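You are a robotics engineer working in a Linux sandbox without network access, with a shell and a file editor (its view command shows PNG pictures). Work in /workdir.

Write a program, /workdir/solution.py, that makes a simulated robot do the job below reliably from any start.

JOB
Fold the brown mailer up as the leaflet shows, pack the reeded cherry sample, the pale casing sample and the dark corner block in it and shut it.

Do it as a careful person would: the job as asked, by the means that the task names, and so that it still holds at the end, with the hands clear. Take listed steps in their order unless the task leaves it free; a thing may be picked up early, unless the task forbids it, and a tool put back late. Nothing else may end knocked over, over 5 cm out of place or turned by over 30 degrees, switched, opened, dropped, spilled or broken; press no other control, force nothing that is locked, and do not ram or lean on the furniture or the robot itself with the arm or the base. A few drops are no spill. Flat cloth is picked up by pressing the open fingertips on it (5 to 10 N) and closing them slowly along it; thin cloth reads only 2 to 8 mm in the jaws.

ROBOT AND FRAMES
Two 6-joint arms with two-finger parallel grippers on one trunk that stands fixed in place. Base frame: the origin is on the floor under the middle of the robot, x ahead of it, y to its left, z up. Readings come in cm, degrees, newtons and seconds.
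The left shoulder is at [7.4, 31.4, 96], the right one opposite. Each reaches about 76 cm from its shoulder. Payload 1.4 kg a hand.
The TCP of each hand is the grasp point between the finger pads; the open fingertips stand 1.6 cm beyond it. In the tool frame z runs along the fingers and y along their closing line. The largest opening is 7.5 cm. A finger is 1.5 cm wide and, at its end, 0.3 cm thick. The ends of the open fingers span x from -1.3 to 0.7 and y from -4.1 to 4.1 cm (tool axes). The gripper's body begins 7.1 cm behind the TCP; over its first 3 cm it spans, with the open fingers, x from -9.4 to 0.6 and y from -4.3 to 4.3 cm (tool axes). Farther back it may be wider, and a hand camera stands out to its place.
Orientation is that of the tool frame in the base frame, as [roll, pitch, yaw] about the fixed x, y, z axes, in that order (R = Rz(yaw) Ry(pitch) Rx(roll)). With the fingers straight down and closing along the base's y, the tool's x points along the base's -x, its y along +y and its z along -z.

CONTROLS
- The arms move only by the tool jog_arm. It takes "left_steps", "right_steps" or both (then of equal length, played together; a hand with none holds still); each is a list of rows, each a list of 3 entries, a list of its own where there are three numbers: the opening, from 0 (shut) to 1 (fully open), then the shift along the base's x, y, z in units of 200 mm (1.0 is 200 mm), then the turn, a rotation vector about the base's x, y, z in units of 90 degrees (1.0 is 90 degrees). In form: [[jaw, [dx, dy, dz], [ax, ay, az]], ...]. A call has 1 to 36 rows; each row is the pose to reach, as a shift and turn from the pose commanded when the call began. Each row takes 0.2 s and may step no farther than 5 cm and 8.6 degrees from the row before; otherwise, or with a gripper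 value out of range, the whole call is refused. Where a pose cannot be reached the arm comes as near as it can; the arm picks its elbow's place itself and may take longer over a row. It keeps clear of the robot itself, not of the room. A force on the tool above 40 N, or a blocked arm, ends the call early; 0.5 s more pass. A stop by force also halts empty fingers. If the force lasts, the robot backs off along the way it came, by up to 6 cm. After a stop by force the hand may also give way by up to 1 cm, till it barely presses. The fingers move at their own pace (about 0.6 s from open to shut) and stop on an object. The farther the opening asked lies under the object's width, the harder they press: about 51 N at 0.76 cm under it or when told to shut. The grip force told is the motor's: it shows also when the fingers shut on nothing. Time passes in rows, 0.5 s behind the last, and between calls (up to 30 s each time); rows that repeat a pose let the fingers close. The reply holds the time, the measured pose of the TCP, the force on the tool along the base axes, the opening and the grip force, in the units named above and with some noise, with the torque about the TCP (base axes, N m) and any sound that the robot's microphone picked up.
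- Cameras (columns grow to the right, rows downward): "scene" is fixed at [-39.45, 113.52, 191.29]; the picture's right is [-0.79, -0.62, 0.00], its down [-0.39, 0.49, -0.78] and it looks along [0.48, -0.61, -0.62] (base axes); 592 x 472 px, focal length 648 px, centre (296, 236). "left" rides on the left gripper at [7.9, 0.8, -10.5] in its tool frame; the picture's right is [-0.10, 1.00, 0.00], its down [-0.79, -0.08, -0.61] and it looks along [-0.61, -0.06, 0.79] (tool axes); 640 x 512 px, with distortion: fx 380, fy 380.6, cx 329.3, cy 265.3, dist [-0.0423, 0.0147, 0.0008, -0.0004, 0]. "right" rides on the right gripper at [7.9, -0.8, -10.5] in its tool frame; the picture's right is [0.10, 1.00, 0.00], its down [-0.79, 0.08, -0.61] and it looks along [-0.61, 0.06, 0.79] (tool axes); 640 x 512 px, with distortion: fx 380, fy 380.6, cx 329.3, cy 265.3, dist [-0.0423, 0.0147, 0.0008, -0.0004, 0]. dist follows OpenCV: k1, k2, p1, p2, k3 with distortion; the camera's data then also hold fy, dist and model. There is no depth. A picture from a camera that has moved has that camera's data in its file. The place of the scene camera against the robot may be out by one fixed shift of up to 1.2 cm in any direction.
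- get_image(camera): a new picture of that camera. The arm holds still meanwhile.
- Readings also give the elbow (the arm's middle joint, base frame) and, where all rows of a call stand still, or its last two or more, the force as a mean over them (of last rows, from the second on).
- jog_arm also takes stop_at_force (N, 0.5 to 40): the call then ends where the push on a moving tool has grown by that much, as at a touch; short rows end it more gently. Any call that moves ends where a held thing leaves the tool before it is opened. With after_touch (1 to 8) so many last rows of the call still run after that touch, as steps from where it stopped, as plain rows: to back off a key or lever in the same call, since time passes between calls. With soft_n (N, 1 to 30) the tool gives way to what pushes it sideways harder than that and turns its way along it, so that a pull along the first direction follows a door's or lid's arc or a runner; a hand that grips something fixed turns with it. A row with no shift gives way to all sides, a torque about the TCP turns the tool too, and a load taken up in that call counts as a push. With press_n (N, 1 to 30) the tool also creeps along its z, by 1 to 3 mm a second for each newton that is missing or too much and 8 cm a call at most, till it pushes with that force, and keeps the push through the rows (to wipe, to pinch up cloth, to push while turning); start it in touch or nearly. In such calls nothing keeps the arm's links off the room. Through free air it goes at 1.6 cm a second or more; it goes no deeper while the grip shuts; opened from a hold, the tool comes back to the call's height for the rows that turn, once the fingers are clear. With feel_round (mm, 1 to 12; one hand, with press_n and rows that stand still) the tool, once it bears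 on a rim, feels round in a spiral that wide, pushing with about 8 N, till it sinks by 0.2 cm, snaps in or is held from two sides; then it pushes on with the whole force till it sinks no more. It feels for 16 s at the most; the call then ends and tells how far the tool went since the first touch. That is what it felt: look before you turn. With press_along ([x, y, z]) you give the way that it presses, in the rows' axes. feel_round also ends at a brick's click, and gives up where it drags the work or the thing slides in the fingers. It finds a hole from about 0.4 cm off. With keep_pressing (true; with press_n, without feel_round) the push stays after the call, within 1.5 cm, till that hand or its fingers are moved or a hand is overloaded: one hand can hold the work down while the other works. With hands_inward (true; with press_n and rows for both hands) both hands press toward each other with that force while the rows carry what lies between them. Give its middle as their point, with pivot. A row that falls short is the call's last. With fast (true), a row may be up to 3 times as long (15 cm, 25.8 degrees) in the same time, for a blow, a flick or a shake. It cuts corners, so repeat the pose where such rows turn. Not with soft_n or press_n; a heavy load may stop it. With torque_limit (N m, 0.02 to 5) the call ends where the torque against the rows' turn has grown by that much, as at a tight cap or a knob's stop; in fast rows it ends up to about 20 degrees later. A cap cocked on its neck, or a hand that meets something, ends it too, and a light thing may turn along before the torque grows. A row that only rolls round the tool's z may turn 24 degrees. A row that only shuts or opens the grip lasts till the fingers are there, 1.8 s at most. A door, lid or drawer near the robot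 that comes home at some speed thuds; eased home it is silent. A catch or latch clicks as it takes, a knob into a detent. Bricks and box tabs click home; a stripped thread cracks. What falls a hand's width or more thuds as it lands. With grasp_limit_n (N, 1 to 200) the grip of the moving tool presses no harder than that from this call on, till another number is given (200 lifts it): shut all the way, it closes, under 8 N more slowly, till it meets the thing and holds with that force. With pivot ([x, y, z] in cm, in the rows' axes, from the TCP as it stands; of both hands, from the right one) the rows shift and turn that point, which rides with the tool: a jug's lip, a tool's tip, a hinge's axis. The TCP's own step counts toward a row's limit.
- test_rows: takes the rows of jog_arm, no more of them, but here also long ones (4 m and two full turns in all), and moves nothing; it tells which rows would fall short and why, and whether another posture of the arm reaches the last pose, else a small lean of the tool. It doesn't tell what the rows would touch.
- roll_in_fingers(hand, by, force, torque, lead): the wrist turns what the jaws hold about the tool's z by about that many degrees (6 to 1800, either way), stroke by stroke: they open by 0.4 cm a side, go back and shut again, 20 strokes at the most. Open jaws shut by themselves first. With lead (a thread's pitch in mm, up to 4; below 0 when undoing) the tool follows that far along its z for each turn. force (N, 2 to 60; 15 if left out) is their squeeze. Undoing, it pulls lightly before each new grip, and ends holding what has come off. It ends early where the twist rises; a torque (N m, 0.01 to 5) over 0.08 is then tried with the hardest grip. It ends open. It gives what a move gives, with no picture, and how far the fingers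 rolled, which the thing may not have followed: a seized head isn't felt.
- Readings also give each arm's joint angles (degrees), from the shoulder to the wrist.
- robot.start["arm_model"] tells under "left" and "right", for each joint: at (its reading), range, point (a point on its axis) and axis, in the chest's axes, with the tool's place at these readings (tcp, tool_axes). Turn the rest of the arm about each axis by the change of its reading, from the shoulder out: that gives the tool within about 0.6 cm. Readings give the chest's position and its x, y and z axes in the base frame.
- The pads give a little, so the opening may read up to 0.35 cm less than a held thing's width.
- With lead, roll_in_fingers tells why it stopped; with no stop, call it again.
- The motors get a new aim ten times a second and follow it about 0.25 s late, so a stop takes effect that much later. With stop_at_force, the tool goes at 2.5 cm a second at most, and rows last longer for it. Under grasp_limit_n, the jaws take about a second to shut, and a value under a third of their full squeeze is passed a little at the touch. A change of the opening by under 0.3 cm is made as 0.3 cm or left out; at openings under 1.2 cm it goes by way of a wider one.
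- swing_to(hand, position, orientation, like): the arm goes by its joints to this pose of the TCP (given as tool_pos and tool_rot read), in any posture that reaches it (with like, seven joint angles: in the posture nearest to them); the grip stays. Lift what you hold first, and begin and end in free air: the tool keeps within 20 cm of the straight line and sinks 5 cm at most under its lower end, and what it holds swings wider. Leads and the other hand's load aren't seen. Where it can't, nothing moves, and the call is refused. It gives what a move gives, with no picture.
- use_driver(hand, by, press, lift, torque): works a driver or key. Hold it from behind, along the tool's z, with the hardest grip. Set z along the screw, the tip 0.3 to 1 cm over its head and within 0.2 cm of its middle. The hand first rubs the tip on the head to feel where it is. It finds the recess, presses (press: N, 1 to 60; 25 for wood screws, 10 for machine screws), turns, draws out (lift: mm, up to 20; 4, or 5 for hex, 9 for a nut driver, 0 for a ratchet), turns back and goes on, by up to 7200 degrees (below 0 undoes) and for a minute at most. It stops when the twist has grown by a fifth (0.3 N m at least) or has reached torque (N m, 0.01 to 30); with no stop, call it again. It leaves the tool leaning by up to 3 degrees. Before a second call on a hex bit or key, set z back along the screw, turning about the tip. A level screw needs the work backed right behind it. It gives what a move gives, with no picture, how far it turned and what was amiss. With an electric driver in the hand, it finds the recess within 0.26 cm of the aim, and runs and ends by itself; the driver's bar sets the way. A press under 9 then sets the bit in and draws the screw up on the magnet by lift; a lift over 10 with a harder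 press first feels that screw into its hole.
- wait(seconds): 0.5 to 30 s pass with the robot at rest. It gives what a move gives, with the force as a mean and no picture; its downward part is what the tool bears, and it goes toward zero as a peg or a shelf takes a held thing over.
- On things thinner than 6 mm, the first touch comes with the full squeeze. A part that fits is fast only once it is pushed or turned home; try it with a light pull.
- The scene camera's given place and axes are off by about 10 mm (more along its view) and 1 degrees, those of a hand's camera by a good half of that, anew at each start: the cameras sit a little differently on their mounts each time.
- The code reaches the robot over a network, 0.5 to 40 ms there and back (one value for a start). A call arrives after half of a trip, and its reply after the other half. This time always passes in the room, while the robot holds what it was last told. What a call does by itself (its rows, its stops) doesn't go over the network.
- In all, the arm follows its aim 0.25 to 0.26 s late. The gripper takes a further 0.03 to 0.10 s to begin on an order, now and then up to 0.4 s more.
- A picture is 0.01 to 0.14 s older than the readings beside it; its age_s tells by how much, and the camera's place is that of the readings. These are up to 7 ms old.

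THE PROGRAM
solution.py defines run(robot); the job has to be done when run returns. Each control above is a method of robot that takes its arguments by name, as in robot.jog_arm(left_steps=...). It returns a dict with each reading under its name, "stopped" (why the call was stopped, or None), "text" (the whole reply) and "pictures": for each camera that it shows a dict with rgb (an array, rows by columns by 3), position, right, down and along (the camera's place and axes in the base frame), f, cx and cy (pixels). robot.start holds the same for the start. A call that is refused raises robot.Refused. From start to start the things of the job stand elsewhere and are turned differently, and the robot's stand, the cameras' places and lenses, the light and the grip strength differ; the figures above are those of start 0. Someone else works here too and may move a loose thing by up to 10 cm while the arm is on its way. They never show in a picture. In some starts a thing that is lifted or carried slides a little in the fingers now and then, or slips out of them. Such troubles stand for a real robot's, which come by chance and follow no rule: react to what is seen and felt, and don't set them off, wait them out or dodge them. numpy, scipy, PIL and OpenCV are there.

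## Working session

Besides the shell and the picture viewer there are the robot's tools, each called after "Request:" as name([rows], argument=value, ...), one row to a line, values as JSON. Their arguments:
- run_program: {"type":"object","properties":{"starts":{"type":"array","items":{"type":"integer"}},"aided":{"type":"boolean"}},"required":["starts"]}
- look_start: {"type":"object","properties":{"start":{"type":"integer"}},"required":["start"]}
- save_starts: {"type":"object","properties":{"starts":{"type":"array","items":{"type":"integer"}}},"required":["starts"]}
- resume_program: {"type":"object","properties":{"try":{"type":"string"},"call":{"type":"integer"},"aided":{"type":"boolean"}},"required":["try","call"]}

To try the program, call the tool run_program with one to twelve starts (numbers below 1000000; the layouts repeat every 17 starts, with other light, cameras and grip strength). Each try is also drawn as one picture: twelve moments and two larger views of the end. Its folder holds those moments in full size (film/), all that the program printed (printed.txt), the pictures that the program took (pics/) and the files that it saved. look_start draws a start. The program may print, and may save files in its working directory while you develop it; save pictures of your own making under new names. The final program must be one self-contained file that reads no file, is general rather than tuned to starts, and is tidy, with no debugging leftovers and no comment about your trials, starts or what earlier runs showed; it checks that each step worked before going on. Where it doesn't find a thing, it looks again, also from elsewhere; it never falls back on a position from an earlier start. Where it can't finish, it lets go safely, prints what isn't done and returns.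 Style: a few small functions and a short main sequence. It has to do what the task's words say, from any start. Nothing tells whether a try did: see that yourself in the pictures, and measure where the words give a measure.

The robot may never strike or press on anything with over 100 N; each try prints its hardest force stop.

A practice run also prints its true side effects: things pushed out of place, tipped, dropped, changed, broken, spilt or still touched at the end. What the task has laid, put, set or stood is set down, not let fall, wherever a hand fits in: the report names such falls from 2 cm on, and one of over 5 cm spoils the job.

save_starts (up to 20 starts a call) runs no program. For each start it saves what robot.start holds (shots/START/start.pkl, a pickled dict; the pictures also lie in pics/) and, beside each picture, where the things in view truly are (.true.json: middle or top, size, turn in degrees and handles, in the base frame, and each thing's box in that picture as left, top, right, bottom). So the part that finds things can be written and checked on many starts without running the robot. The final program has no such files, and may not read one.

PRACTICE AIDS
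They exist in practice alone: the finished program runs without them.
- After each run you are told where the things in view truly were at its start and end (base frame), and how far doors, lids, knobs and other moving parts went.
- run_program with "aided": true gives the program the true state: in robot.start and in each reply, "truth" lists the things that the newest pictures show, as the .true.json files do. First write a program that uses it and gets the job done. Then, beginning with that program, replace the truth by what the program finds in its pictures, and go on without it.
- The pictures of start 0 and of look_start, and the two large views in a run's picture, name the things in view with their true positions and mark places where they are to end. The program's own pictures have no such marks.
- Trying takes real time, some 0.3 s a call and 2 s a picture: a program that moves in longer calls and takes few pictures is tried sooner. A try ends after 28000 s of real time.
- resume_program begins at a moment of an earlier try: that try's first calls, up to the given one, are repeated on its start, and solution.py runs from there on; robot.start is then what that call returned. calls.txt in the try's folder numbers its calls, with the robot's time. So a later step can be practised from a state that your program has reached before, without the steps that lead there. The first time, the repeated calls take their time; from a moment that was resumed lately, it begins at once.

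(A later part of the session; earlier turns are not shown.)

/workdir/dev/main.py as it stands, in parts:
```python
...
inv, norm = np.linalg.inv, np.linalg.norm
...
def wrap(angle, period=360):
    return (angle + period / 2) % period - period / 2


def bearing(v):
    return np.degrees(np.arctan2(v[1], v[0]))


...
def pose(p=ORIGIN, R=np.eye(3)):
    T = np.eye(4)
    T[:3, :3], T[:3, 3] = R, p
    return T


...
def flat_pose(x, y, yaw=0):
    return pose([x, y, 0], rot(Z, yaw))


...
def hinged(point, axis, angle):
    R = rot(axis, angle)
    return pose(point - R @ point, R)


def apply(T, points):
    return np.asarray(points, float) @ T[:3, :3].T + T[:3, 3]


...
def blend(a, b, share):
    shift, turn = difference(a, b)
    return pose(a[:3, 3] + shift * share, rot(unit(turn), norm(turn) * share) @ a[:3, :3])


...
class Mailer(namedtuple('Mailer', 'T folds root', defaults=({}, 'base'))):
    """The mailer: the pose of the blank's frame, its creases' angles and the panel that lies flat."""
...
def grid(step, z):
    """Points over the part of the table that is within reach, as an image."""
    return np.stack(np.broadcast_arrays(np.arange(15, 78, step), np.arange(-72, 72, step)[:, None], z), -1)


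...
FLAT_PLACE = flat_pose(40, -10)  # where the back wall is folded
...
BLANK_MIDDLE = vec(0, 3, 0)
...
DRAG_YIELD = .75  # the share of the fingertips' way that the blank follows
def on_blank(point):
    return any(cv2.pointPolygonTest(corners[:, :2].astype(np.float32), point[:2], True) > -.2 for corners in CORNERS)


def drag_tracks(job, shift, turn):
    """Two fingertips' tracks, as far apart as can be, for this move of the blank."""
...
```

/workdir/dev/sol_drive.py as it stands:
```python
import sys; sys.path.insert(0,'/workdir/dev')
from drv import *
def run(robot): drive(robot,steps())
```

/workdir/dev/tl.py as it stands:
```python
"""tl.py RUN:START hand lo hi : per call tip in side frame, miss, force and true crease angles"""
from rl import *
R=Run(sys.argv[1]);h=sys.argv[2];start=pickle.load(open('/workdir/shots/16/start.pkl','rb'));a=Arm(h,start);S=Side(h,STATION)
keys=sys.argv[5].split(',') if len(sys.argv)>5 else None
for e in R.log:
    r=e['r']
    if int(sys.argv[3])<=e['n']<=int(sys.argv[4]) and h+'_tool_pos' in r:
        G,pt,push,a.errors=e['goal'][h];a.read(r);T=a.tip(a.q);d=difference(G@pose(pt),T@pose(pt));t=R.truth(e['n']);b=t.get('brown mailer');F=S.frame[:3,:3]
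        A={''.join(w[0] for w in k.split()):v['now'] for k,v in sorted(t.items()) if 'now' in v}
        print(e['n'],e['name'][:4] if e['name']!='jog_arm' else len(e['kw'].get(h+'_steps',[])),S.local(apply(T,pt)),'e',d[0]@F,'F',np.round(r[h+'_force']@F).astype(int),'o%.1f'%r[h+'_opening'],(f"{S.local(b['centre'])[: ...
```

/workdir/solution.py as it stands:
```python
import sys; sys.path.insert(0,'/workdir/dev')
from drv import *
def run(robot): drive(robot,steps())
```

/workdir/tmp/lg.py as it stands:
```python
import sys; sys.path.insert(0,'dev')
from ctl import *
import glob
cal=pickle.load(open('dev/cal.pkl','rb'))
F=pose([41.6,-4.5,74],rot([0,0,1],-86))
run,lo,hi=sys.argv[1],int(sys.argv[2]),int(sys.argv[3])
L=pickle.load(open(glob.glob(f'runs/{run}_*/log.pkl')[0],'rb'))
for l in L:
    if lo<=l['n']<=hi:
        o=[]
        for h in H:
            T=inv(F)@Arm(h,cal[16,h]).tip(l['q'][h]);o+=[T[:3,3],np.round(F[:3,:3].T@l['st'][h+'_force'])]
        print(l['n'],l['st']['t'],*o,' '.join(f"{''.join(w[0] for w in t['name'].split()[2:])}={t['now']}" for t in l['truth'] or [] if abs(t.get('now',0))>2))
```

```bash
cd /workdir; cat > dev/dragsim.py <<'EOF'
import sys;sys.path.insert(0,'/workdir/dev')
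import importlib
M=importlib.import_module(sys.argv[1]);globals().update(vars(M))
L=[(47,11,51),(37,-7,-102),(43,-19,-111),(42,-12,154),(43,-5,-115),(54,-15,93),(34,-20,-116),(33,-27,76),(41,-8,-83),(46,-17,-66),(50,-8,170),(52,6,57),(38,-6,-113),(42,-14,-92),(41,-12,-105),(40,-19,-177),(42,-4,-86)]
import main
rng=np.random.default_rng(0);out=[];off=0;tot=0
for edge in (18,25,30):
  res=[]
  for x,y,a in L:
    if x<edge+13: continue
    class J: pass
    job=J();job.mailer=Mailer(flat_pose(x,y,a));job.bare=grid(1,0)[...,0]>edge
    for n in range(23):
        shift=apply(FLAT_PLACE,BLANK_MIDDLE)-apply(job.mailer.T,BLANK_MIDDLE);turn=-bearing(job.mailer.T[:,0])
        if abs(turn)<4 and norm(shift)<1.5: break
        try: tr=drag_tracks(job,shift/DRAG_YIELD,np.clip(turn/DRAG_YIELD,-45,45)).items()
        except Trouble: n=-1;break
        (a,b),(c,d)=(t[[0,-1]] for _,t in tr)
        moved=pose((b+d-a-c)/2)@hinged((a+c)/2,Z,wrap(bearing(b-d)-bearing(a-c)))
        job.mailer=job.mailer._replace(T=blend(job.mailer.T,moved@job.mailer.T,rng.uniform(.5,.7)))
        for p in (b,d): off+=not main.on_blank(apply(inv(job.mailer.T),p));tot+=1
    res.append(n)
  print(edge,res)
print('off',off,tot)
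EOF
python dev/dragsim.py fallback_101; python dev/dragsim.py main
```

```text
18 [4, 5, 6, 8, 6, 7, 7, 6, 5, 4, 10, 4, 6, 5, 6, 9, 5]
25 [5, 7, 8, 7, 7, 5, 5, 9, 5, 6, 5, 6, 9, 5]
30 [6, 8, 8, 6, 6, 10, 5]
off 40 482
18 [5, 4, 7, 8, 6, 6, 6, 6, 5, 5, 10, 5, 5, 5, 5, 9, 4]
25 [5, 7, 8, 6, 6, 4, 5, 8, 6, 6, 6, 6, 10, 4]
30 [5, 8, 6, 7, 5, 9, 5]
off 3 466
```

```bash
cd /workdir; SX=44.5 python dev/dry2.py 2>&1 | uniq | tail -20; cp dev/sol_drive.py solution.py
```

```text
fold_left_side 428 704
pack_samples 543 849
fold_wings 615 958
  near ['shut_lid', 'repeated', 'crease_tuck'] right 0.21 [50.5 -3.5 16.9] [ 30.  39. 138. -84.  75. -90.]
Traceback (most recent call last):
  File "/workdir/dev/dry2.py", line 43, in <module>
    getattr(M,f)(job);print(f,r.n,round(r.t))
    ~~~~~~~~~~~~^^^^^
  File "/workdir/dev/main.py", line 1588, in close_box
    shut_lid(job)
    ~~~~~~~~^^^^^
  File "/workdir/dev/main.py", line 698, in repeated
    if result := step(job, *arguments):
                 ~~~~^^^^^^^^^^^^^^^^^
  File "/workdir/dev/main.py", line 1581, in shut_lid
    crease_tuck(job)
    ~~~~~~~~~~~^^^^^
  File "/workdir/dev/main.py", line 704, in repeated
    raise Trouble(failure.format(*arguments))
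main.Trouble: the tuck flap does not stay folded
```

Request:
run_program(starts=[15,16,3,10], aided=true)

```text
start 15: the program ran to its end; ended at 1145 s after 642 calls; force stops 0; side effects: none; picture: runs/103_start15/film.png
truly, at the start (base frame, cm): brown mailer middle [40.0, -18.6, 74.1], turned -177.0 degrees; reeded cherry sample middle [42.7, 8.7, 74.9], turned 152.0 degrees; brown mailer inside top [40.0, -19.0, 74.3], turned -177.0 degrees; pale casing sample middle [36.4, 22.7, 74.9], turned -48.0 degrees; dark corner block middle [36.3, -53.6, 74.9], turned -108.0 degrees; brown mailer right back ear middle [28.4, -27.9, 74.1], turned to 0.0 degrees (shut 90.0, open 0.0); brown mailer right outer wall middle [27.0, -19.2, 74.1], turned to -0.0 degrees (shut 90.0, open 0.0); brown mailer right wall top middle [23.5, -19.4, 74.1], turned to 0.0 degrees (shut 90.0, open 0.0); brown mailer back wall middle [40.4, -27.4, 74.1], turned to -0.0 degrees (shut 90.0, open 0.0); brown mailer right front ear middle [27.6, -10.5, 74.1], turned to -0.0 degrees (shut 90.0, open 0.0); brown mailer right inner wall middle [20.1, -19.6, 74.1], turned to 0.0 degrees (shut 90.0, open 0.0); brown mailer right lid wing middle [29.8, -36.6, 74.1], turned to 0.0 degrees (shut 90.0, open 0.0); brown mailer lid middle [40.8, -36.0, 74.1], turned to -0.0 degrees (shut 90.0, open 0.0); brown mailer front wall middle [39.6, -9.9, 74.1], turned to 0.0 degrees (shut 90.0, open 0.0); brown mailer left back ear middle [52.4, -26.7, 74.1], turned to 0.0 degrees (shut 90.0, open 0.0); brown mailer left outer wall middle [53.0, -18.0, 74.1], turned to -0.0 degrees (shut 90.0, open 0.0)
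truly, at the end (base frame, cm): brown mailer middle [44.4, -9.8, 74.1], turned -71.0 degrees; reeded cherry sample middle [44.2, -4.3, 75.2], turned -76.0 degrees; brown mailer inside top [44.8, -9.7, 74.3], turned -71.0 degrees; pale casing sample middle [48.0, -15.2, 75.2], turned -71.0 degrees; dark corner block middle [47.6, -9.3, 75.2], turned 19.0 degrees; brown mailer left lid wing middle [42.0, -1.4, 83.3], turned to 88.7 degrees (shut 90.0, open 0.0); brown mailer left wall top middle [41.4, -0.8, 80.5], turned to 82.7 degrees (shut 90.0, open 0.0); brown mailer left outer wall middle [41.3, -0.5, 77.3], turned to 89.6 degrees (shut 90.0, open 0.0); brown mailer left inner wall middle [41.5, -1.1, 77.4], turned to 96.5 degrees (shut 90.0, open 0.0); brown mailer tuck flap middle [40.7, -11.1, 89.5], turned to 40.2 degrees (shut 90.0, open 0.0); brown mailer right lid wing middle [47.6, -18.0, 83.3], turned to 87.5 degrees (shut 90.0, open 0.0); brown mailer lid middle [46.5, -9.1, 84.7], turned to 39.4 degrees (shut 90.0, open 0.0); brown mailer right front ear middle [44.5, -19.8, 77.1], turned to 89.5 degrees (shut 90.0, open 0.0); brown mailer right wall top middle [47.5, -18.8, 80.5], turned to 85.7 degrees (shut 90.0, open 0.0); brown mailer back wall middle [49.8, -8.0, 77.3], turned to 89.7 degrees (shut 90.0, open 0.0); brown mailer right outer wall middle [47.6, -19.1, 77.3], turned to 89.6 degrees (shut 90.0, open 0.0)
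truly, parts that move: brown mailer right back ear turns from 90 (shut) to 0 (open) degrees: 0 at the start, -78.1 to 150.6 on the way, 89.5 at the end; brown mailer right outer wall turns from 90 (shut) to 0 (open) degrees: -0 at the start, -0 to 90.4 on the way, 89.6 at the end; brown mailer right wall top turns from 90 (shut) to 0 (open) degrees: 0 at the start, -0.3 to 150 on the way, 85.7 at the end; brown mailer back wall turns from 90 (shut) to 0 (open) degrees: -0 at the start, -0.1 to 161.1 on the way, 89.7 at the end; brown mailer right front ear turns from 90 (shut) to 0 (open) degrees: -0 at the start, -0.1 to 140.9 on the way, 89.5 at the end; brown mailer right inner wall turns from 90 (shut) to 0 (open) degrees: 0 at the start, -0.7 to 107 on the way, 93.7 at the end; brown mailer right lid wing turns from 90 (shut) to 0 (open) degrees: 0 at the start, 0 to 148.6 on the way, 87.5 at the end; brown mailer lid turns from 90 (shut) to 0 (open) degrees: -0 at the start, -5.5 to 89.6 on the way, 39.4 at the end
survey 32; make_room 166; fold_back_wall 214; fold_front_wall 224; fold_right_side 327; fold_left_side 406; pack_samples 482; fold_wings 529; FAIL 642 Trouble('the tuck flap does not stay folded')
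real 1777 sim 1145

start 16: the program ran to its end; ended at 985 s after 547 calls; force stops 0; side effects: none; picture: runs/103_start16/film.png
truly, at the start (base frame, cm): brown mailer middle [41.6, -4.5, 74.1], turned -86.0 degrees; reeded cherry sample middle [33.2, 26.8, 74.9], turned 104.0 degrees; brown mailer inside top [42.0, -4.5, 74.3], turned -86.0 degrees; pale casing sample middle [57.8, 17.8, 74.9], turned -105.0 degrees; dark corner block middle [48.6, -40.5, 74.9], turned -137.0 degrees; brown mailer right front ear middle [33.8, -17.1, 74.1], turned to -0.0 degrees (shut 90.0, open 0.0); brown mailer right outer wall middle [42.5, -17.5, 74.1], turned to -0.0 degrees (shut 90.0, open 0.0); brown mailer right wall top middle [42.8, -20.9, 74.1], turned to 0.0 degrees (shut 90.0, open 0.0); brown mailer right inner wall middle [43.1, -24.4, 74.1], turned to 0.0 degrees (shut 90.0, open 0.0); brown mailer front wall middle [32.8, -5.2, 74.1], turned to 0.0 degrees (shut 90.0, open 0.0); brown mailer right back ear middle [51.1, -15.8, 74.1], turned to 0.0 degrees (shut 90.0, open 0.0); brown mailer left front ear middle [32.0, 6.8, 74.1], turned to -0.0 degrees (shut 90.0, open 0.0); brown mailer left inner wall middle [40.1, 15.4, 74.1], turned to 0.0 degrees (shut 90.0, open 0.0); brown mailer left wall top middle [40.3, 11.9, 74.1], turned to 0.0 degrees (shut 90.0, open 0.0); brown mailer left outer wall middle [40.6, 8.5, 74.1], turned to -0.0 degrees (shut 90.0, open 0.0); brown mailer back wall middle [50.4, -3.8, 74.1], turned to -0.0 degrees (shut 90.0, open 0.0)
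truly, at the end (base frame, cm): brown mailer middle [44.6, 0.2, 74.1], turned -86.0 degrees; reeded cherry sample middle [44.3, 6.1, 75.2], turned 89.0 degrees; brown mailer inside top [45.0, 0.3, 74.3], turned -86.0 degrees; pale casing sample middle [43.4, -6.0, 75.2], turned -90.0 degrees; dark corner block middle [44.4, -0.1, 75.2], turned -86.0 degrees; brown mailer left wall top middle [43.9, 9.7, 80.5], turned to 85.0 degrees (shut 90.0, open 0.0); brown mailer right wall top middle [45.2, -9.3, 80.5], turned to 84.6 degrees (shut 90.0, open 0.0); brown mailer left outer wall middle [43.9, 10.1, 77.3], turned to 89.6 degrees (shut 90.0, open 0.0); brown mailer left lid wing middle [43.8, 8.8, 78.7], turned to 93.1 degrees (shut 90.0, open 0.0); brown mailer left inner wall middle [43.9, 9.3, 77.4], turned to 94.4 degrees (shut 90.0, open 0.0); brown mailer right lid wing middle [45.0, -8.5, 78.7], turned to 90.3 degrees (shut 90.0, open 0.0); brown mailer right outer wall middle [45.3, -9.6, 77.3], turned to 89.6 degrees (shut 90.0, open 0.0); brown mailer right inner wall middle [45.2, -8.9, 77.4], turned to 94.8 degrees (shut 90.0, open 0.0); brown mailer right back ear middle [48.3, -9.0, 77.1], turned to 89.5 degrees (shut 90.0, open 0.0); brown mailer tuck flap middle [39.2, -0.2, 78.8], turned to 96.0 degrees (shut 90.0, open 0.0); brown mailer lid middle [44.6, 0.2, 81.0], turned to 82.9 degrees (shut 90.0, open 0.0)
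truly, parts that move: brown mailer right front ear turns from 90 (shut) to 0 (open) degrees: -0 at the start, -0 to 141.9 on the way, 89.5 at the end; brown mailer right outer wall turns from 90 (shut) to 0 (open) degrees: -0 at the start, -0 to 90.4 on the way, 89.6 at the end; brown mailer right wall top turns from 90 (shut) to 0 (open) degrees: 0 at the start, -0.2 to 148.1 on the way, 84.6 at the end; brown mailer right inner wall turns from 90 (shut) to 0 (open) degrees: 0 at the start, 0 to 105.9 on the way, 94.8 at the end; brown mailer front wall turns from 90 (shut) to 0 (open) degrees: 0 at the start, -1 to 89.8 on the way, 89.5 at the end; brown mailer right back ear turns from 90 (shut) to 0 (open) degrees: 0 at the start, -76.9 to 149.4 on the way, 89.5 at the end; brown mailer left front ear turns from 90 (shut) to 0 (open) degrees: -0 at the start, -0 to 144.1 on the way, 89.5 at the end; brown mailer left inner wall turns from 90 (shut) to 0 (open) degrees: 0 at the start, 0 to 107.2 on the way, 94.4 at the end
survey 32; make_room 137; fold_back_wall 185; fold_front_wall 193; fold_right_side 294; fold_left_side 375; pack_samples 440; fold_wings 483; close_box 547; real 1541 sim 985

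start 3: the program ran to its end; ended at 776 s after 439 calls; force stops 1, the hardest at 40 N; side effects: sample box right side is still touched; sample box left side is still touched; picture: runs/103_start3/film.png
truly, at the start (base frame, cm): brown mailer middle [42.0, -12.2, 74.1], turned 154.0 degrees; reeded cherry sample middle [28.2, 23.0, 74.9], turned -88.0 degrees; brown mailer inside top [41.8, -12.6, 74.3], turned 154.0 degrees; pale casing sample middle [51.6, 15.7, 74.9], turned -150.0 degrees; dark corner block middle [40.3, -45.6, 74.9], turned -129.0 degrees; brown mailer back wall middle [38.1, -20.1, 74.1], turned to -0.0 degrees (shut 90.0, open 0.0); brown mailer lid middle [34.3, -27.9, 74.1], turned to -0.0 degrees (shut 90.0, open 0.0); brown mailer right lid wing middle [24.4, -23.1, 74.1], turned to 0.0 degrees (shut 90.0, open 0.0); brown mailer right back ear middle [27.4, -14.8, 74.1], turned to 0.0 degrees (shut 90.0, open 0.0); brown mailer tuck flap middle [30.7, -35.3, 74.1], turned to -0.0 degrees (shut 90.0, open 0.0); brown mailer right inner wall middle [24.1, -3.5, 74.1], turned to -0.0 degrees (shut 90.0, open 0.0); brown mailer right front ear middle [35.0, 0.8, 74.1], turned to -0.0 degrees (shut 90.0, open 0.0); brown mailer right outer wall middle [30.3, -6.5, 74.1], turned to -0.0 degrees (shut 90.0, open 0.0); brown mailer right wall top middle [27.1, -5.0, 74.1], turned to -0.0 degrees (shut 90.0, open 0.0); brown mailer left lid wing middle [44.2, -32.8, 74.1], turned to 0.0 degrees (shut 90.0, open 0.0); brown mailer left back ear middle [49.0, -25.3, 74.1], turned to 0.0 degrees (shut 90.0, open 0.0)
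truly, at the end (base frame, cm): brown mailer middle [41.8, -0.4, 74.4], turned -91.0 degrees; reeded cherry sample middle [56.0, 42.3, 74.9], turned -80.0 degrees; pale casing sample middle [56.7, 34.2, 74.9], turned -84.0 degrees; dark corner block middle [45.7, -46.0, 74.9], turned -100.0 degrees; brown mailer right inner wall middle [41.7, -9.7, 77.4], turned to 94.2 degrees (shut 90.0, open 0.0); brown mailer right outer wall middle [41.7, -10.4, 77.3], turned to 89.6 degrees (shut 90.0, open 0.0); brown mailer left inner wall middle [41.9, 8.6, 77.8], turned to 94.8 degrees (shut 90.0, open 0.0); brown mailer left outer wall middle [41.9, 9.3, 77.8], turned to 89.9 degrees (shut 90.0, open 0.0); brown mailer left wall top middle [41.9, 8.9, 80.9], turned to 84.5 degrees (shut 90.0, open 0.0); brown mailer right wall top middle [41.7, -10.1, 80.5], turned to 86.1 degrees (shut 90.0, open 0.0); brown mailer right back ear middle [44.9, -10.0, 77.2], turned to 89.5 degrees (shut 90.0, open 0.0); brown mailer right front ear middle [38.5, -10.0, 77.2], turned to 89.5 degrees (shut 90.0, open 0.0); brown mailer left front ear middle [38.7, 9.0, 77.6], turned to 89.6 degrees (shut 90.0, open 0.0); brown mailer left lid wing middle [47.8, 10.3, 86.5], turned to -1.5 degrees (shut 90.0, open 0.0); brown mailer right lid wing middle [47.5, -11.8, 86.0], turned to 1.0 degrees (shut 90.0, open 0.0); brown mailer back wall middle [47.5, -0.6, 77.5], turned to 89.5 degrees (shut 90.0, open 0.0)
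truly, parts that move: brown mailer back wall turns from 90 (shut) to 0 (open) degrees: -0 at the start, -0 to 161 on the way, 89.5 at the end; brown mailer lid turns from 90 (shut) to 0 (open) degrees: -0 at the start, -2.3 to 1.3 on the way, -1.4 at the end; brown mailer right lid wing turns from 90 (shut) to 0 (open) degrees: 0 at the start, 0 to 3.6 on the way, 1 at the end; brown mailer right back ear turns from 90 (shut) to 0 (open) degrees: 0 at the start, -78 to 146.3 on the way, 89.5 at the end; brown mailer tuck flap turns from 90 (shut) to 0 (open) degrees: -0 at the start, -0 to 0.3 on the way, 0.3 at the end; brown mailer right inner wall turns from 90 (shut) to 0 (open) degrees: -0 at the start, -0 to 109.5 on the way, 94.2 at the end; brown mailer right front ear turns from 90 (shut) to 0 (open) degrees: -0 at the start, -0 to 143.2 on the way, 89.5 at the end; brown mailer right outer wall turns from 90 (shut) to 0 (open) degrees: -0 at the start, -0.1 to 90.4 on the way, 89.6 at the end
survey 32; make_room 168; fold_back_wall 216; fold_front_wall 226; fold_right_side 329; FAIL 439 Hitch('right hand out of reach, approached as far as the arm can')
real 1214 sim 776

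start 10: the program ran to its end; ended at 1034 s after 577 calls; force stops 0; side effects: none; picture: runs/103_start10/film.png
truly, at the start (base frame, cm): brown mailer middle [50.1, -8.3, 74.1], turned 170.0 degrees; reeded cherry sample middle [43.5, 29.8, 74.9], turned -92.0 degrees; brown mailer inside top [50.0, -8.7, 74.3], turned 170.0 degrees; pale casing sample middle [56.3, 30.6, 74.9], turned 62.0 degrees; dark corner block middle [63.2, -39.9, 74.9], turned -116.0 degrees; brown mailer right back ear middle [36.8, -14.9, 74.1], turned to 0.0 degrees (shut 90.0, open 0.0); brown mailer right wall top middle [33.8, -5.6, 74.1], turned to -0.0 degrees (shut 90.0, open 0.0); brown mailer right inner wall middle [30.5, -5.1, 74.1], turned to -0.0 degrees (shut 90.0, open 0.0); brown mailer right outer wall middle [37.3, -6.2, 74.1], turned to -0.0 degrees (shut 90.0, open 0.0); brown mailer right front ear middle [39.7, 2.2, 74.1], turned to -0.0 degrees (shut 90.0, open 0.0); brown mailer right lid wing middle [36.3, -23.8, 74.1], turned to 0.0 degrees (shut 90.0, open 0.0); brown mailer back wall middle [48.6, -17.0, 74.1], turned to -0.0 degrees (shut 90.0, open 0.0); brown mailer lid middle [47.2, -25.6, 74.1], turned to -0.0 degrees (shut 90.0, open 0.0); brown mailer front wall middle [51.6, 0.3, 74.1], turned to 0.0 degrees (shut 90.0, open 0.0); brown mailer tuck flap middle [45.9, -33.7, 74.1], turned to -0.0 degrees (shut 90.0, open 0.0); brown mailer left back ear middle [60.5, -18.9, 74.1], turned to 0.0 degrees (shut 90.0, open 0.0)
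truly, at the end (base frame, cm): brown mailer middle [42.9, 1.5, 74.1], turned -81.0 degrees; reeded cherry sample middle [42.2, 7.2, 75.2], turned -84.0 degrees; brown mailer inside top [43.3, 1.6, 74.3], turned -81.0 degrees; pale casing sample middle [43.9, -4.5, 75.2], turned 103.0 degrees; dark corner block middle [42.8, 1.2, 75.2], turned -82.0 degrees; brown mailer left wall top middle [41.4, 10.9, 80.5], turned to 84.7 degrees (shut 90.0, open 0.0); brown mailer left outer wall middle [41.4, 11.2, 77.3], turned to 89.6 degrees (shut 90.0, open 0.0); brown mailer left inner wall middle [41.5, 10.5, 77.4], turned to 94.6 degrees (shut 90.0, open 0.0); brown mailer left lid wing middle [41.7, 10.1, 77.9], turned to 90.0 degrees (shut 90.0, open 0.0); brown mailer right wall top middle [44.4, -7.9, 80.5], turned to 86.7 degrees (shut 90.0, open 0.0); brown mailer right outer wall middle [44.5, -8.2, 77.3], turned to 89.6 degrees (shut 90.0, open 0.0); brown mailer right inner wall middle [44.4, -7.5, 77.4], turned to 92.7 degrees (shut 90.0, open 0.0); brown mailer right lid wing middle [44.4, -7.1, 77.9], turned to 90.1 degrees (shut 90.0, open 0.0); brown mailer right back ear middle [47.5, -7.4, 77.1], turned to 89.5 degrees (shut 90.0, open 0.0); brown mailer lid middle [43.0, 1.5, 80.2], turned to 91.5 degrees (shut 90.0, open 0.0); brown mailer front wall middle [37.3, 0.6, 77.3], turned to 89.4 degrees (shut 90.0, open 0.0)
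truly, parts that move: brown mailer right back ear turns from 90 (shut) to 0 (open) degrees: 0 at the start, -78.4 to 147.5 on the way, 89.5 at the end; brown mailer right wall top turns from 90 (shut) to 0 (open) degrees: -0 at the start, -0.1 to 147 on the way, 86.7 at the end; brown mailer right inner wall turns from 90 (shut) to 0 (open) degrees: -0 at the start, -0 to 110.2 on the way, 92.7 at the end; brown mailer right outer wall turns from 90 (shut) to 0 (open) degrees: -0 at the start, -0.1 to 90.4 on the way, 89.6 at the end; brown mailer right front ear turns from 90 (shut) to 0 (open) degrees: -0 at the start, -0 to 144 on the way, 89.5 at the end; brown mailer right lid wing turns from 90 (shut) to 0 (open) degrees: 0 at the start, 0 to 153.5 on the way, 90.1 at the end; brown mailer back wall turns from 90 (shut) to 0 (open) degrees: -0 at the start, -0.1 to 161.2 on the way, 90.9 at the end; brown mailer lid turns from 90 (shut) to 0 (open) degrees: -0 at the start, -6.2 to 91.5 on the way, 91.5 at the end
survey 28; make_room 145; fold_back_wall 196; fold_front_wall 203; fold_right_side 306; fold_left_side 388; pack_samples 460; fold_wings 510; close_box 577; real 1625 sim 1034
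```

```bash
cd /workdir; python dev/lg.py 103:3 320 440 | cut -c1-200; echo; python dev/lg.py 103:16 440 560 | cut -c1-170; echo; python dev/lg.py 103:15 480 660 | cut -c1-170
```

```text
322 HEARD click, click
322 done lock_inner_wall True [0.22, 2.02]
326 STOPPED stopped in row 1 (right hand): the force on the tool passed its limit at 40 N (the readings are from after the stop); the commanded pose is no
329 STEP fold_right_side real 871
331 l 68 43.5,0.3 -89.1 | 42.6,-0.1,74.1 -90 t0 b=90/88 | riw=97 rwt=83
360 l 64/64 43.2,0.8 -91.0 | 42.5,0.7,74.4 -90 t1 b=87/88 | riw=97 rwt=83
360 scan left back ear 84
381 l 78 41.9,-0.2 -88.7 | 41.3,-0.5,74.3 -89 t1 b=86/89 | riw=97 rwt=84
381 scan left top 86
401 l 75 41.8,-0.3 -88.9 | 41.3,-0.6,74.1 -89 t0 b=87/89 | riw=97 rwt=84
401 scan left front ear 80
401 done straighten_back  [0.0, 0.87]
417 l 63/61 42.1,-0.3 -88.4 | 41.6,-0.2,74.2 -88 t1 b=87/89 | rwt=84
417 scan left outer 46
417 done straighten_back  [0.0, 0.87]
433 HEARD click, click
433 done lock_inner_wall True [2.03, 0.87]
439   trouble in move right hand out of reach, approached as far as the arm can
439 Traceback (most recent call last):
  drv.py", line 65, in drive
  main.py", line 1367, in fold_left_side
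  drv.py", line 42, in g
  main.py", line 319, in move
  main.py", line 353, in play
main.Hitch: right hand out of reach, approached as far as the arm can

440 done lies_in_box True [0.0, 0.0]
440 STEP pack_samples real 1203
442 l 66 43.7,-0.8 -88.4 | 46.1,-0.6,74.1 -89 t0 l=-2/- | lwt=84 rwt=84
445 done take_lid True [0.2, 0.0]
447 r 63/63 43.7,-0.6 -88.1 | 45.9,-0.8,74.1 -88 t0 l=0/- | lwt=84
459 r 65 43.3,-0.9 -88.9 | 45.3,-0.8,74.1 -89 t0 l=-1/- | lwt=84
459 scan right wing 90
463 r 60/59 42.8,-0.2 -90.2 | 45.0,-0.4,74.1 -90 t0 l=-1/- | lwt=84 rwt=84
466 done take_lid True [5.24, 0.2]
468 l 41/41 43.3,-0.3 -90.2 | 44.9,-0.4,74.1 -90 t0 l=2/- | rwt=84
480 l 62/66 42.6,-0.2 -88.9 | 44.7,-0.3,74.1 -90 t0 l=0/- | rwt=84
480 scan left wing 90
483 STEP fold_wings real 1339
485 l 64/19/23/55/64/19/23/57 42.8,-0.1 -89.4 | 44.9,-0.1,74.1 -90 t0 l=-2/- | lwt=84 rwt=84
491 r 65/55/62/65/65/54/65/64 42.7,-0.2 -89.2 | 44.7,-0.1,74.1 -89 t0 l=-2/- t=2/- | lwt=84
509 r 61/56/63/68 43.1,0.3 -87.5 | 45.1,0.3,74.1 -87 t0 l=-2/- t=59/58 | lwt=85
509 done crease_tuck True [0.0, 0.0]
512 l 57/16/23/53/55/31/24/52 43.,0.3 -86.5 | 45.1,0.3,74.1 -87 t0 l=-2/- | lwt=85 rwt=84
546 r 76/56/33/40 42.3,0.2 -85.9 | 44.6,0.2,74.1 -86 t0 l=84/- | lwt=85 rwt=85
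546 done shut_lid True [0.0, 0.0]
547 STEP close_box real 1541

481 r 60/61 44.9,1. -88.5 | 45.2,0.8,74.1 -88 t0 l=-4/- | lwt=82 rwt=85
482 done lies_in_box True [0.0, 0.0]
482 STEP pack_samples real 1279
484 l 72 44.6,0.6 -87.5 | 45.2,0.8,74.1 -88 t0 l=-3/- | liw=97 lwt=82 rwt=85
491 done take_lid True [0.2, 0.0]
493 r 58/58 44.8,0.7 -87.7 | 45.2,0.6,74.1 -88 t0 l=-3/- | liw=97 lwt=82
504 r 58/58 45.,0.5 -88.1 | 45.2,0.6,74.1 -88 t0 l=-0/- | liw=97 lwt=82
504 scan right wing 86
509 r 57/57 43.4,0.1 -90.2 | 43.7,0.2,74.1 -90 t0 l=-1/- | lwt=82 rwt=85
513 done take_lid True [5.22, 0.2]
515 l 59/60 43.6,0.4 -89.6 | 43.7,0.2,74.1 -90 t0 l=2/- | rwt=85
524 l 60/61 42.9,0.5 -88.3 | 43.5,0.3,74.1 -90 t0 l=0/- | rwt=85
524 scan left wing 84
529 STEP fold_wings real 1443
531 l 65/21/52/50/64/21/50/50 42.6,0.3 -88.8 | 43.4,0.3,74.1 -90 t0 l=1/- | liw=97 lwt=82 rwt=85
536 r 60/54/54/61/60/54/55/61 42.7,0.2 -88.6 | 43.0,0.2,74.1 -89 t0 l=-0/- t=55/- | liw=97 lwt=82
552 r 58/53/53/58/58/54/52/58 42.7,0.1 -87.0 | 43.1,0.1,74.1 -87 t0 l=-3/- t=55/- | liw=97 lwt=82
552 done crease_tuck True [0.0, 0.0]
555 l 56/26/31/54/54/24/32/54 42.3,0.5 -84.5 | 43.1,0.1,74.1 -87 t0 l=-2/- | liw=97 lwt=82 rwt=85
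592 r 50/50/51/21/51/51/51/21 43.6,-0.3 -79.1 | 43.6,-0.1,74.1 -74 t0 l=52/56 | liw=97 lwt=82 rwt=86 tf=-10
594 l 72/71/34/15 42.6,0.2 -74.5 | 43.6,-0.1,74.1 -74 t0 l=56/- | liw=97 lwt=82 rwt=86 tf=-10
599 r 64/65/77/21 42.8,-0.1 -73.0 | 43.4,-0.2,74.1 -74 t0 l=55/56 t=-8/-10 | liw=97 lwt=82
616 r 61/84/1/1 39.8,-9.5 -75.3 | 40.2,-9.3,74.1 -76 t0 l=40/- t=62/45 | liw=97 lwt=83 rwt=86
618 r 73/69/73/42 39.6,-9.3 -76.2 | 40.2,-9.3,74.1 -76 t0 l=42/42 t=44/- | liw=97 lwt=83 rwt=86
637 r 14/9/20/58/80/73/80/59 43.8,-9.9 -71.2 | 44.4,-9.8,74.1 -71 t0 l=39/39 t=38/- | lwt=83 rwt=86
639 r 74/68/75/25 43.9,-9.7 -71.2 | 44.4,-9.8,74.1 -71 t0 l=39/39 t=39/- | lwt=83 rwt=86
639   trouble in move the right hand does not reach [ 53. -28.  25.]
641 let_go right
641   trouble in crease_tuck the tuck flap does not stay folded
642   trouble in shut_lid the tuck flap does not stay folded
642 Traceback (most recent call last):
  drv.py", line 65, in drive
  main.py", line 1588, in close_box
  drv.py", line 42, in g
  main.py", line 698, in repeated
  main.py", line 1581, in shut_lid
  drv.py", line 42, in g
  main.py", line 704, in repeated
main.Trouble: the tuck flap does not stay folded
```

```bash
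cd /workdir; python dev/rl.py 3 1 103:15 531o 536o 552o 555o 592o 594o; python dev/tl.py 103:16 right 512 547 l,tf,rlw,llw | cut -c1-150; python dev/tl.py 103:3 right 320 332 rwt,riw; python dev/tl.py 103:3 right 433 440 rwt,riw
```

```text
6
513 0 [22.7 -7.1 17.8] e [-0.  -0.2 -0.2] F [0 0 2] o0.0 [-0.3  2.1] -87 t0 llw=93 l=-1 tf=58  
514 0 [22.7 -7.2 17.8] e [-0.  -0.2 -0.2] F [ 0 -1  1] o0.0 [-0.3  2.1] -87 t0 llw=93 l=-1 tf=58  
515 0 [22.7 -7.2 17.8] e [-0.  -0.2 -0.2] F [0 0 2] o0.0 [-0.3  2. ] -87 t0 llw=93 l=-1 tf=58  
516 0 [22.7 -7.2 17.8] e [-0.  -0.2 -0.2] F [0 0 1] o0.0 [-0.3  2. ] -87 t0 llw=93 l=-1 tf=58  
517 15 [10.5  1.6 23.9] e [-0.  -0.1 -0.1] F [ 1 -7 -3] o6.0 [-0.3  2. ] -87 t0 llw=93 l=-1 rlw=90 tf=58  
518 7 [-0.4  3.3 20. ] e [ 0.2 -0.  -0.4] F [-1  5  1] o6.0 [-0.3  2. ] -87 t0 llw=93 l=-0 rlw=90 tf=59  
519 2 [-0.5  3.5 20.5] e [-0.   0.2  0.1] F [ 2 -4 -3] o6.0 [-0.3  2. ] -87 t0 llw=93 l=-0 rlw=90 tf=58  
520 10 [-0.7  1.7 17.1] e [-0.3 -0.2  1.2] F [ 2 -5  4] o6.0 [-0.3  2. ] -87 t0 llw=93 l=10 rlw=90 tf=91  
521 2 [-0.8  1.6 16.7] e [-0.3 -0.3  0.8] F [ 1 -4  5] o6.0 [-0.3  2. ] -87 t0 llw=93 l=9 rlw=90 tf=99  
522 2 [-0.7  1.6 16.1] e [-0.2 -0.3  0.2] F [ 2 -5  5] o6.0 [-0.3  2. ] -87 t0 llw=93 l=10 rlw=90 tf=108  
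523 2 [-0.7  1.8 16.2] e [-0.2 -0.1  0.3] F [ 2 -8  2] o6.0 [-0.3  2. ] -87 t0 llw=93 l=9 rlw=90 tf=110  
524 2 [-0.6  1.8 16.1] e [-0.2 -0.1  0.2] F [ 1 -5  4] o6.0 [-0.3  2. ] -87 t0 llw=93 l=9 rlw=90 tf=112  
525 3 [-0.6  1.8 15.5] e [-0.1 -0.2 -0.2] F [-2  5  4] o3.5 [-0.3  2. ] -87 t0 llw=93 l=7 rlw=90 tf=122  
526 5 [-0.4  0.4 14.3] e [-0.1  0.5 -0.4] F [-1  2  4] o3.5 [-0.3  2. ] -87 t0 llw=93 l=11 rlw=90 tf=128  
527 2 [-0.3  0.4 14.2] e [ 0.1  0.4 -0.4] F [0 0 2] o3.5 [-0.2  1.9] -87 t0 llw=93 l=12 rlw=90 tf=127  
528 2 [-0.3  0.1 14.3] e [ 0.   0.2 -0.3] F [0 0 1] o3.6 [-0.1  1.8] -87 t0 llw=93 l=12 rlw=90 tf=127  
529 5 [-0.2 -1.2 13.1] e [ 0.1  0.5 -0.1] F [-4  6  1] o3.5 [-0.1  1.8] -87 t0 llw=93 l=22 rlw=90 tf=129  
530 2 [-0.  -1.2 13.1] e [ 0.2  0.6 -0.1] F [-1 -1  1] o3.5 [-0.1  1.7] -87 t0 llw=93 l=22 rlw=90 tf=129  
531 2 [-0.1 -1.3 13.1] e [ 0.2  0.4 -0. ] F [-1  1  1] o3.6 [0.  1.6] -87 t0 llw=93 l=22 rlw=90 tf=128  
532 5 [ 0.  -2.6 11.6] e [0.2 0.4 0.3] F [-1  2  4] o3.5 [0.  1.6] -87 t0 llw=93 l=34 rlw=90 tf=129  
533 2 [-0.1 -2.8 11.3] e [0.1 0.3 0. ] F [1 1 6] o3.5 [0.  1.6] -87 t0 llw=93 l=35 rlw=90 tf=129  
534 5 [ 0.2 -3.8  9.2] e [ 0.3  0.2 -0. ] F [ 0 -1  6] o3.6 [0.  1.6] -87 t0 llw=93 l=50 rlw=90 tf=129  
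535 6 [ 0.4 -4.3  6.1] e [ 0.5  0.  -0.1] F [1 0 5] o3.7 [0.  2.1] -86 t0 llw=93 l=73 rlw=90 tf=122  
536 2 [ 0.3 -4.1  6.1] e [ 0.4  0.2 -0.1] F [ 1 -4  4] o3.7 [0.  2.2] -86 t0 llw=93 l=73 rlw=90 tf=122  
537 2 [ 0.2 -4.3  6.1] e [ 0.3  0.  -0.1] F [ 3 -2  5] o3.7 [0.  2.2] -86 t0 llw=93 l=73 rlw=90 tf=122  
538 14 [ 0.4 -2.4  8.3] e [ 0.6  0.1 -0.4] F [-1  3  1] o6.0 [0.1 1.6] -86 t0 llw=93 l=78 rlw=90 tf=100  
539 6 [ 0.5 -3.2  7.1] e [ 0.7 -0.4  0.4] F [ 5 -4 18] o6.0 [0.2 1.3] -86 t0 llw=93 l=85 rlw=90 tf=94  
540 2 [-0.5 -2.   7.1] e [-0.4  0.8  0.4] F [ 3 -1 13] o6.0 [-0.2  1.6] -86 t0 llw=93 l=84 rlw=90 tf=95  
541 2 [-0.6 -2.1  7.1] e [-0.4  0.7  0.4] F [ 2  1 12] o6.0 [-0.2  1.6] -86 t0 llw=93 l=84 rlw=90 tf=95  
542 wait [-0.5 -2.1  7.1] e [-0.4  0.7  0.4] F [ 1  2 10] o6.0 [-0.2  1.6] -86 t0 llw=93 l=83 rlw=90 tf=96  
543 7 [-0.2 -1.8 13.7] e [ 0.1 -0.2 -0.2] F [-2  1 -2] o6.0 [-0.2  1.6] -86 t0 llw=93 l=83 tf=96  
544 0 [-0.2 -1.8 13.7] e [ 0.1 -0.2 -0.2] F [-1 -2 -2] o6.0 [-0.2  1.6] -86 t0 llw=93 l=83 rlw=90 tf=96  
545 15 [22.6 -5.7 17.9] e [ 0.1 -0.1 -0.1] F [-2 -6 -1] o0.0 [-0.2  1.6] -86 t0 llw=93 rlw=90  
547 12 [ 37.7 -15.2  23. ] e [-0.3 -0.2 -0. ] F [-1  2  0] o0.0 [-0.2  1.6] -86 t0 llw=93 rlw=90  
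320 5 [9.9 0.1 1.8] e [-0.2  0.1  0.2] F [1 1 0] o0.9 [ 0.6 -0.9] -89 t0 riw=109 rwt=71  
321 wait [9.9 0.1 1.8] e [-0.2  0.1  0.2] F [-1  0  0] o0.9 [ 0.6 -0.9] -89 t0 riw=107 rwt=74  
322 5 [9.9 0.1 1.8] e [-0.2  0.1  0.2] F [0 1 0] o2.0 [ 0.6 -0.9] -89 t0 riw=98 rwt=81  click, click
323 2 [ 9.7 -0.3  3.4] e [ 0.  -0.2 -0.1] F [-3  3 -2] o2.0 [ 0.6 -0.9] -89 t0 riw=98 rwt=81  
324 5 [ 9.9 -0.3  3.3] e [ 0.3 -0.3 -0.2] F [-1  2  0] o0.9 [ 0.6 -0.9] -89 t0 riw=98 rwt=83  
325 5 [10.  -0.5  3. ] e [ 0.3 -0.4  0.2] F [ 3 -6 16] o0.9 [ 0.6 -0.9] -89 t0 riw=98 rwt=83  
326 5 [10.1 -0.7  1.9] e [ 0.4 -0.7 -0.9] F [0 0 0] o2.2 [ 0.6 -0.8] -89 t0 riw=97 rwt=83 stopped in row 1 (right hand): 
327 3 [9.2 2.2 4.6] e [-0.5  2.2  1.8] F [ 3  0 -3] o2.2 [ 0.6 -0.7] -89 t0 riw=97 rwt=83  
328 5 [9.5 2.1 4.4] e [-0.1  2.2  1.6] F [1 2 4] o0.9 [ 0.4 -0.6] -89 t0 riw=97 rwt=83  
329 0 [9.3 2.1 4.5] e [-0.4  2.2  1.7] F [0 2 2] o0.9 [ 0.1 -0.4] -90 t0 riw=97 rwt=83  
330 0 [9.3 2.1 4.5] e [-0.4  2.2  1.7] F [1 2 3] o0.9 [ 0.1 -0.4] -90 t0 riw=97 rwt=83  
332 0 [9.3 2.1 4.5] e [-0.4  2.2  1.7] F [2 0 3] o0.9 [-0.  -0.4] -90 t0 riw=97 rwt=83  
433 0 [9.4 1.2 4.2] e [-0.3  1.2  1.4] F [ 4 -1 16] o0.9 [ 0.2 -1.3] -88 t0 riw=95 rwt=85  click, click
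434 0 [9.4 1.2 4.1] e [-0.3  1.2  1.3] F [ 4 -3 17] o0.9 [ 0.2 -1.3] -89 t1 riw=94 rwt=86  
435 0 [9.4 1.2 4.1] e [-0.3  1.3  1.3] F [ 4 -1 16] o0.9 [ 0.2 -1.3] -89 t1 riw=94 rwt=86  
436 0 [9.4 1.2 4.1] e [-0.3  1.3  1.3] F [ 2 -1 16] o0.9 [ 0.2 -1.3] -88 t0 riw=94 rwt=86  
437 0 [9.4 1.2 4.1] e [-0.3  1.3  1.3] F [ 3 -1 17] o0.9 [ 0.2 -1.3] -88 t0 riw=94 rwt=86  
438 0 [9.4 1.2 4.1] e [-0.3  1.3  1.3] F [ 3 -2 15] o0.9 [ 0.2 -1.3] -88 t1 riw=94 rwt=86  
439 18 [9.7 0.5 3.3] e [-14.8   6.7 -18.7] F [2 0 0] o1.3 [ 0.4 -1.2] -91 t1 riw=94 rwt=86  
```

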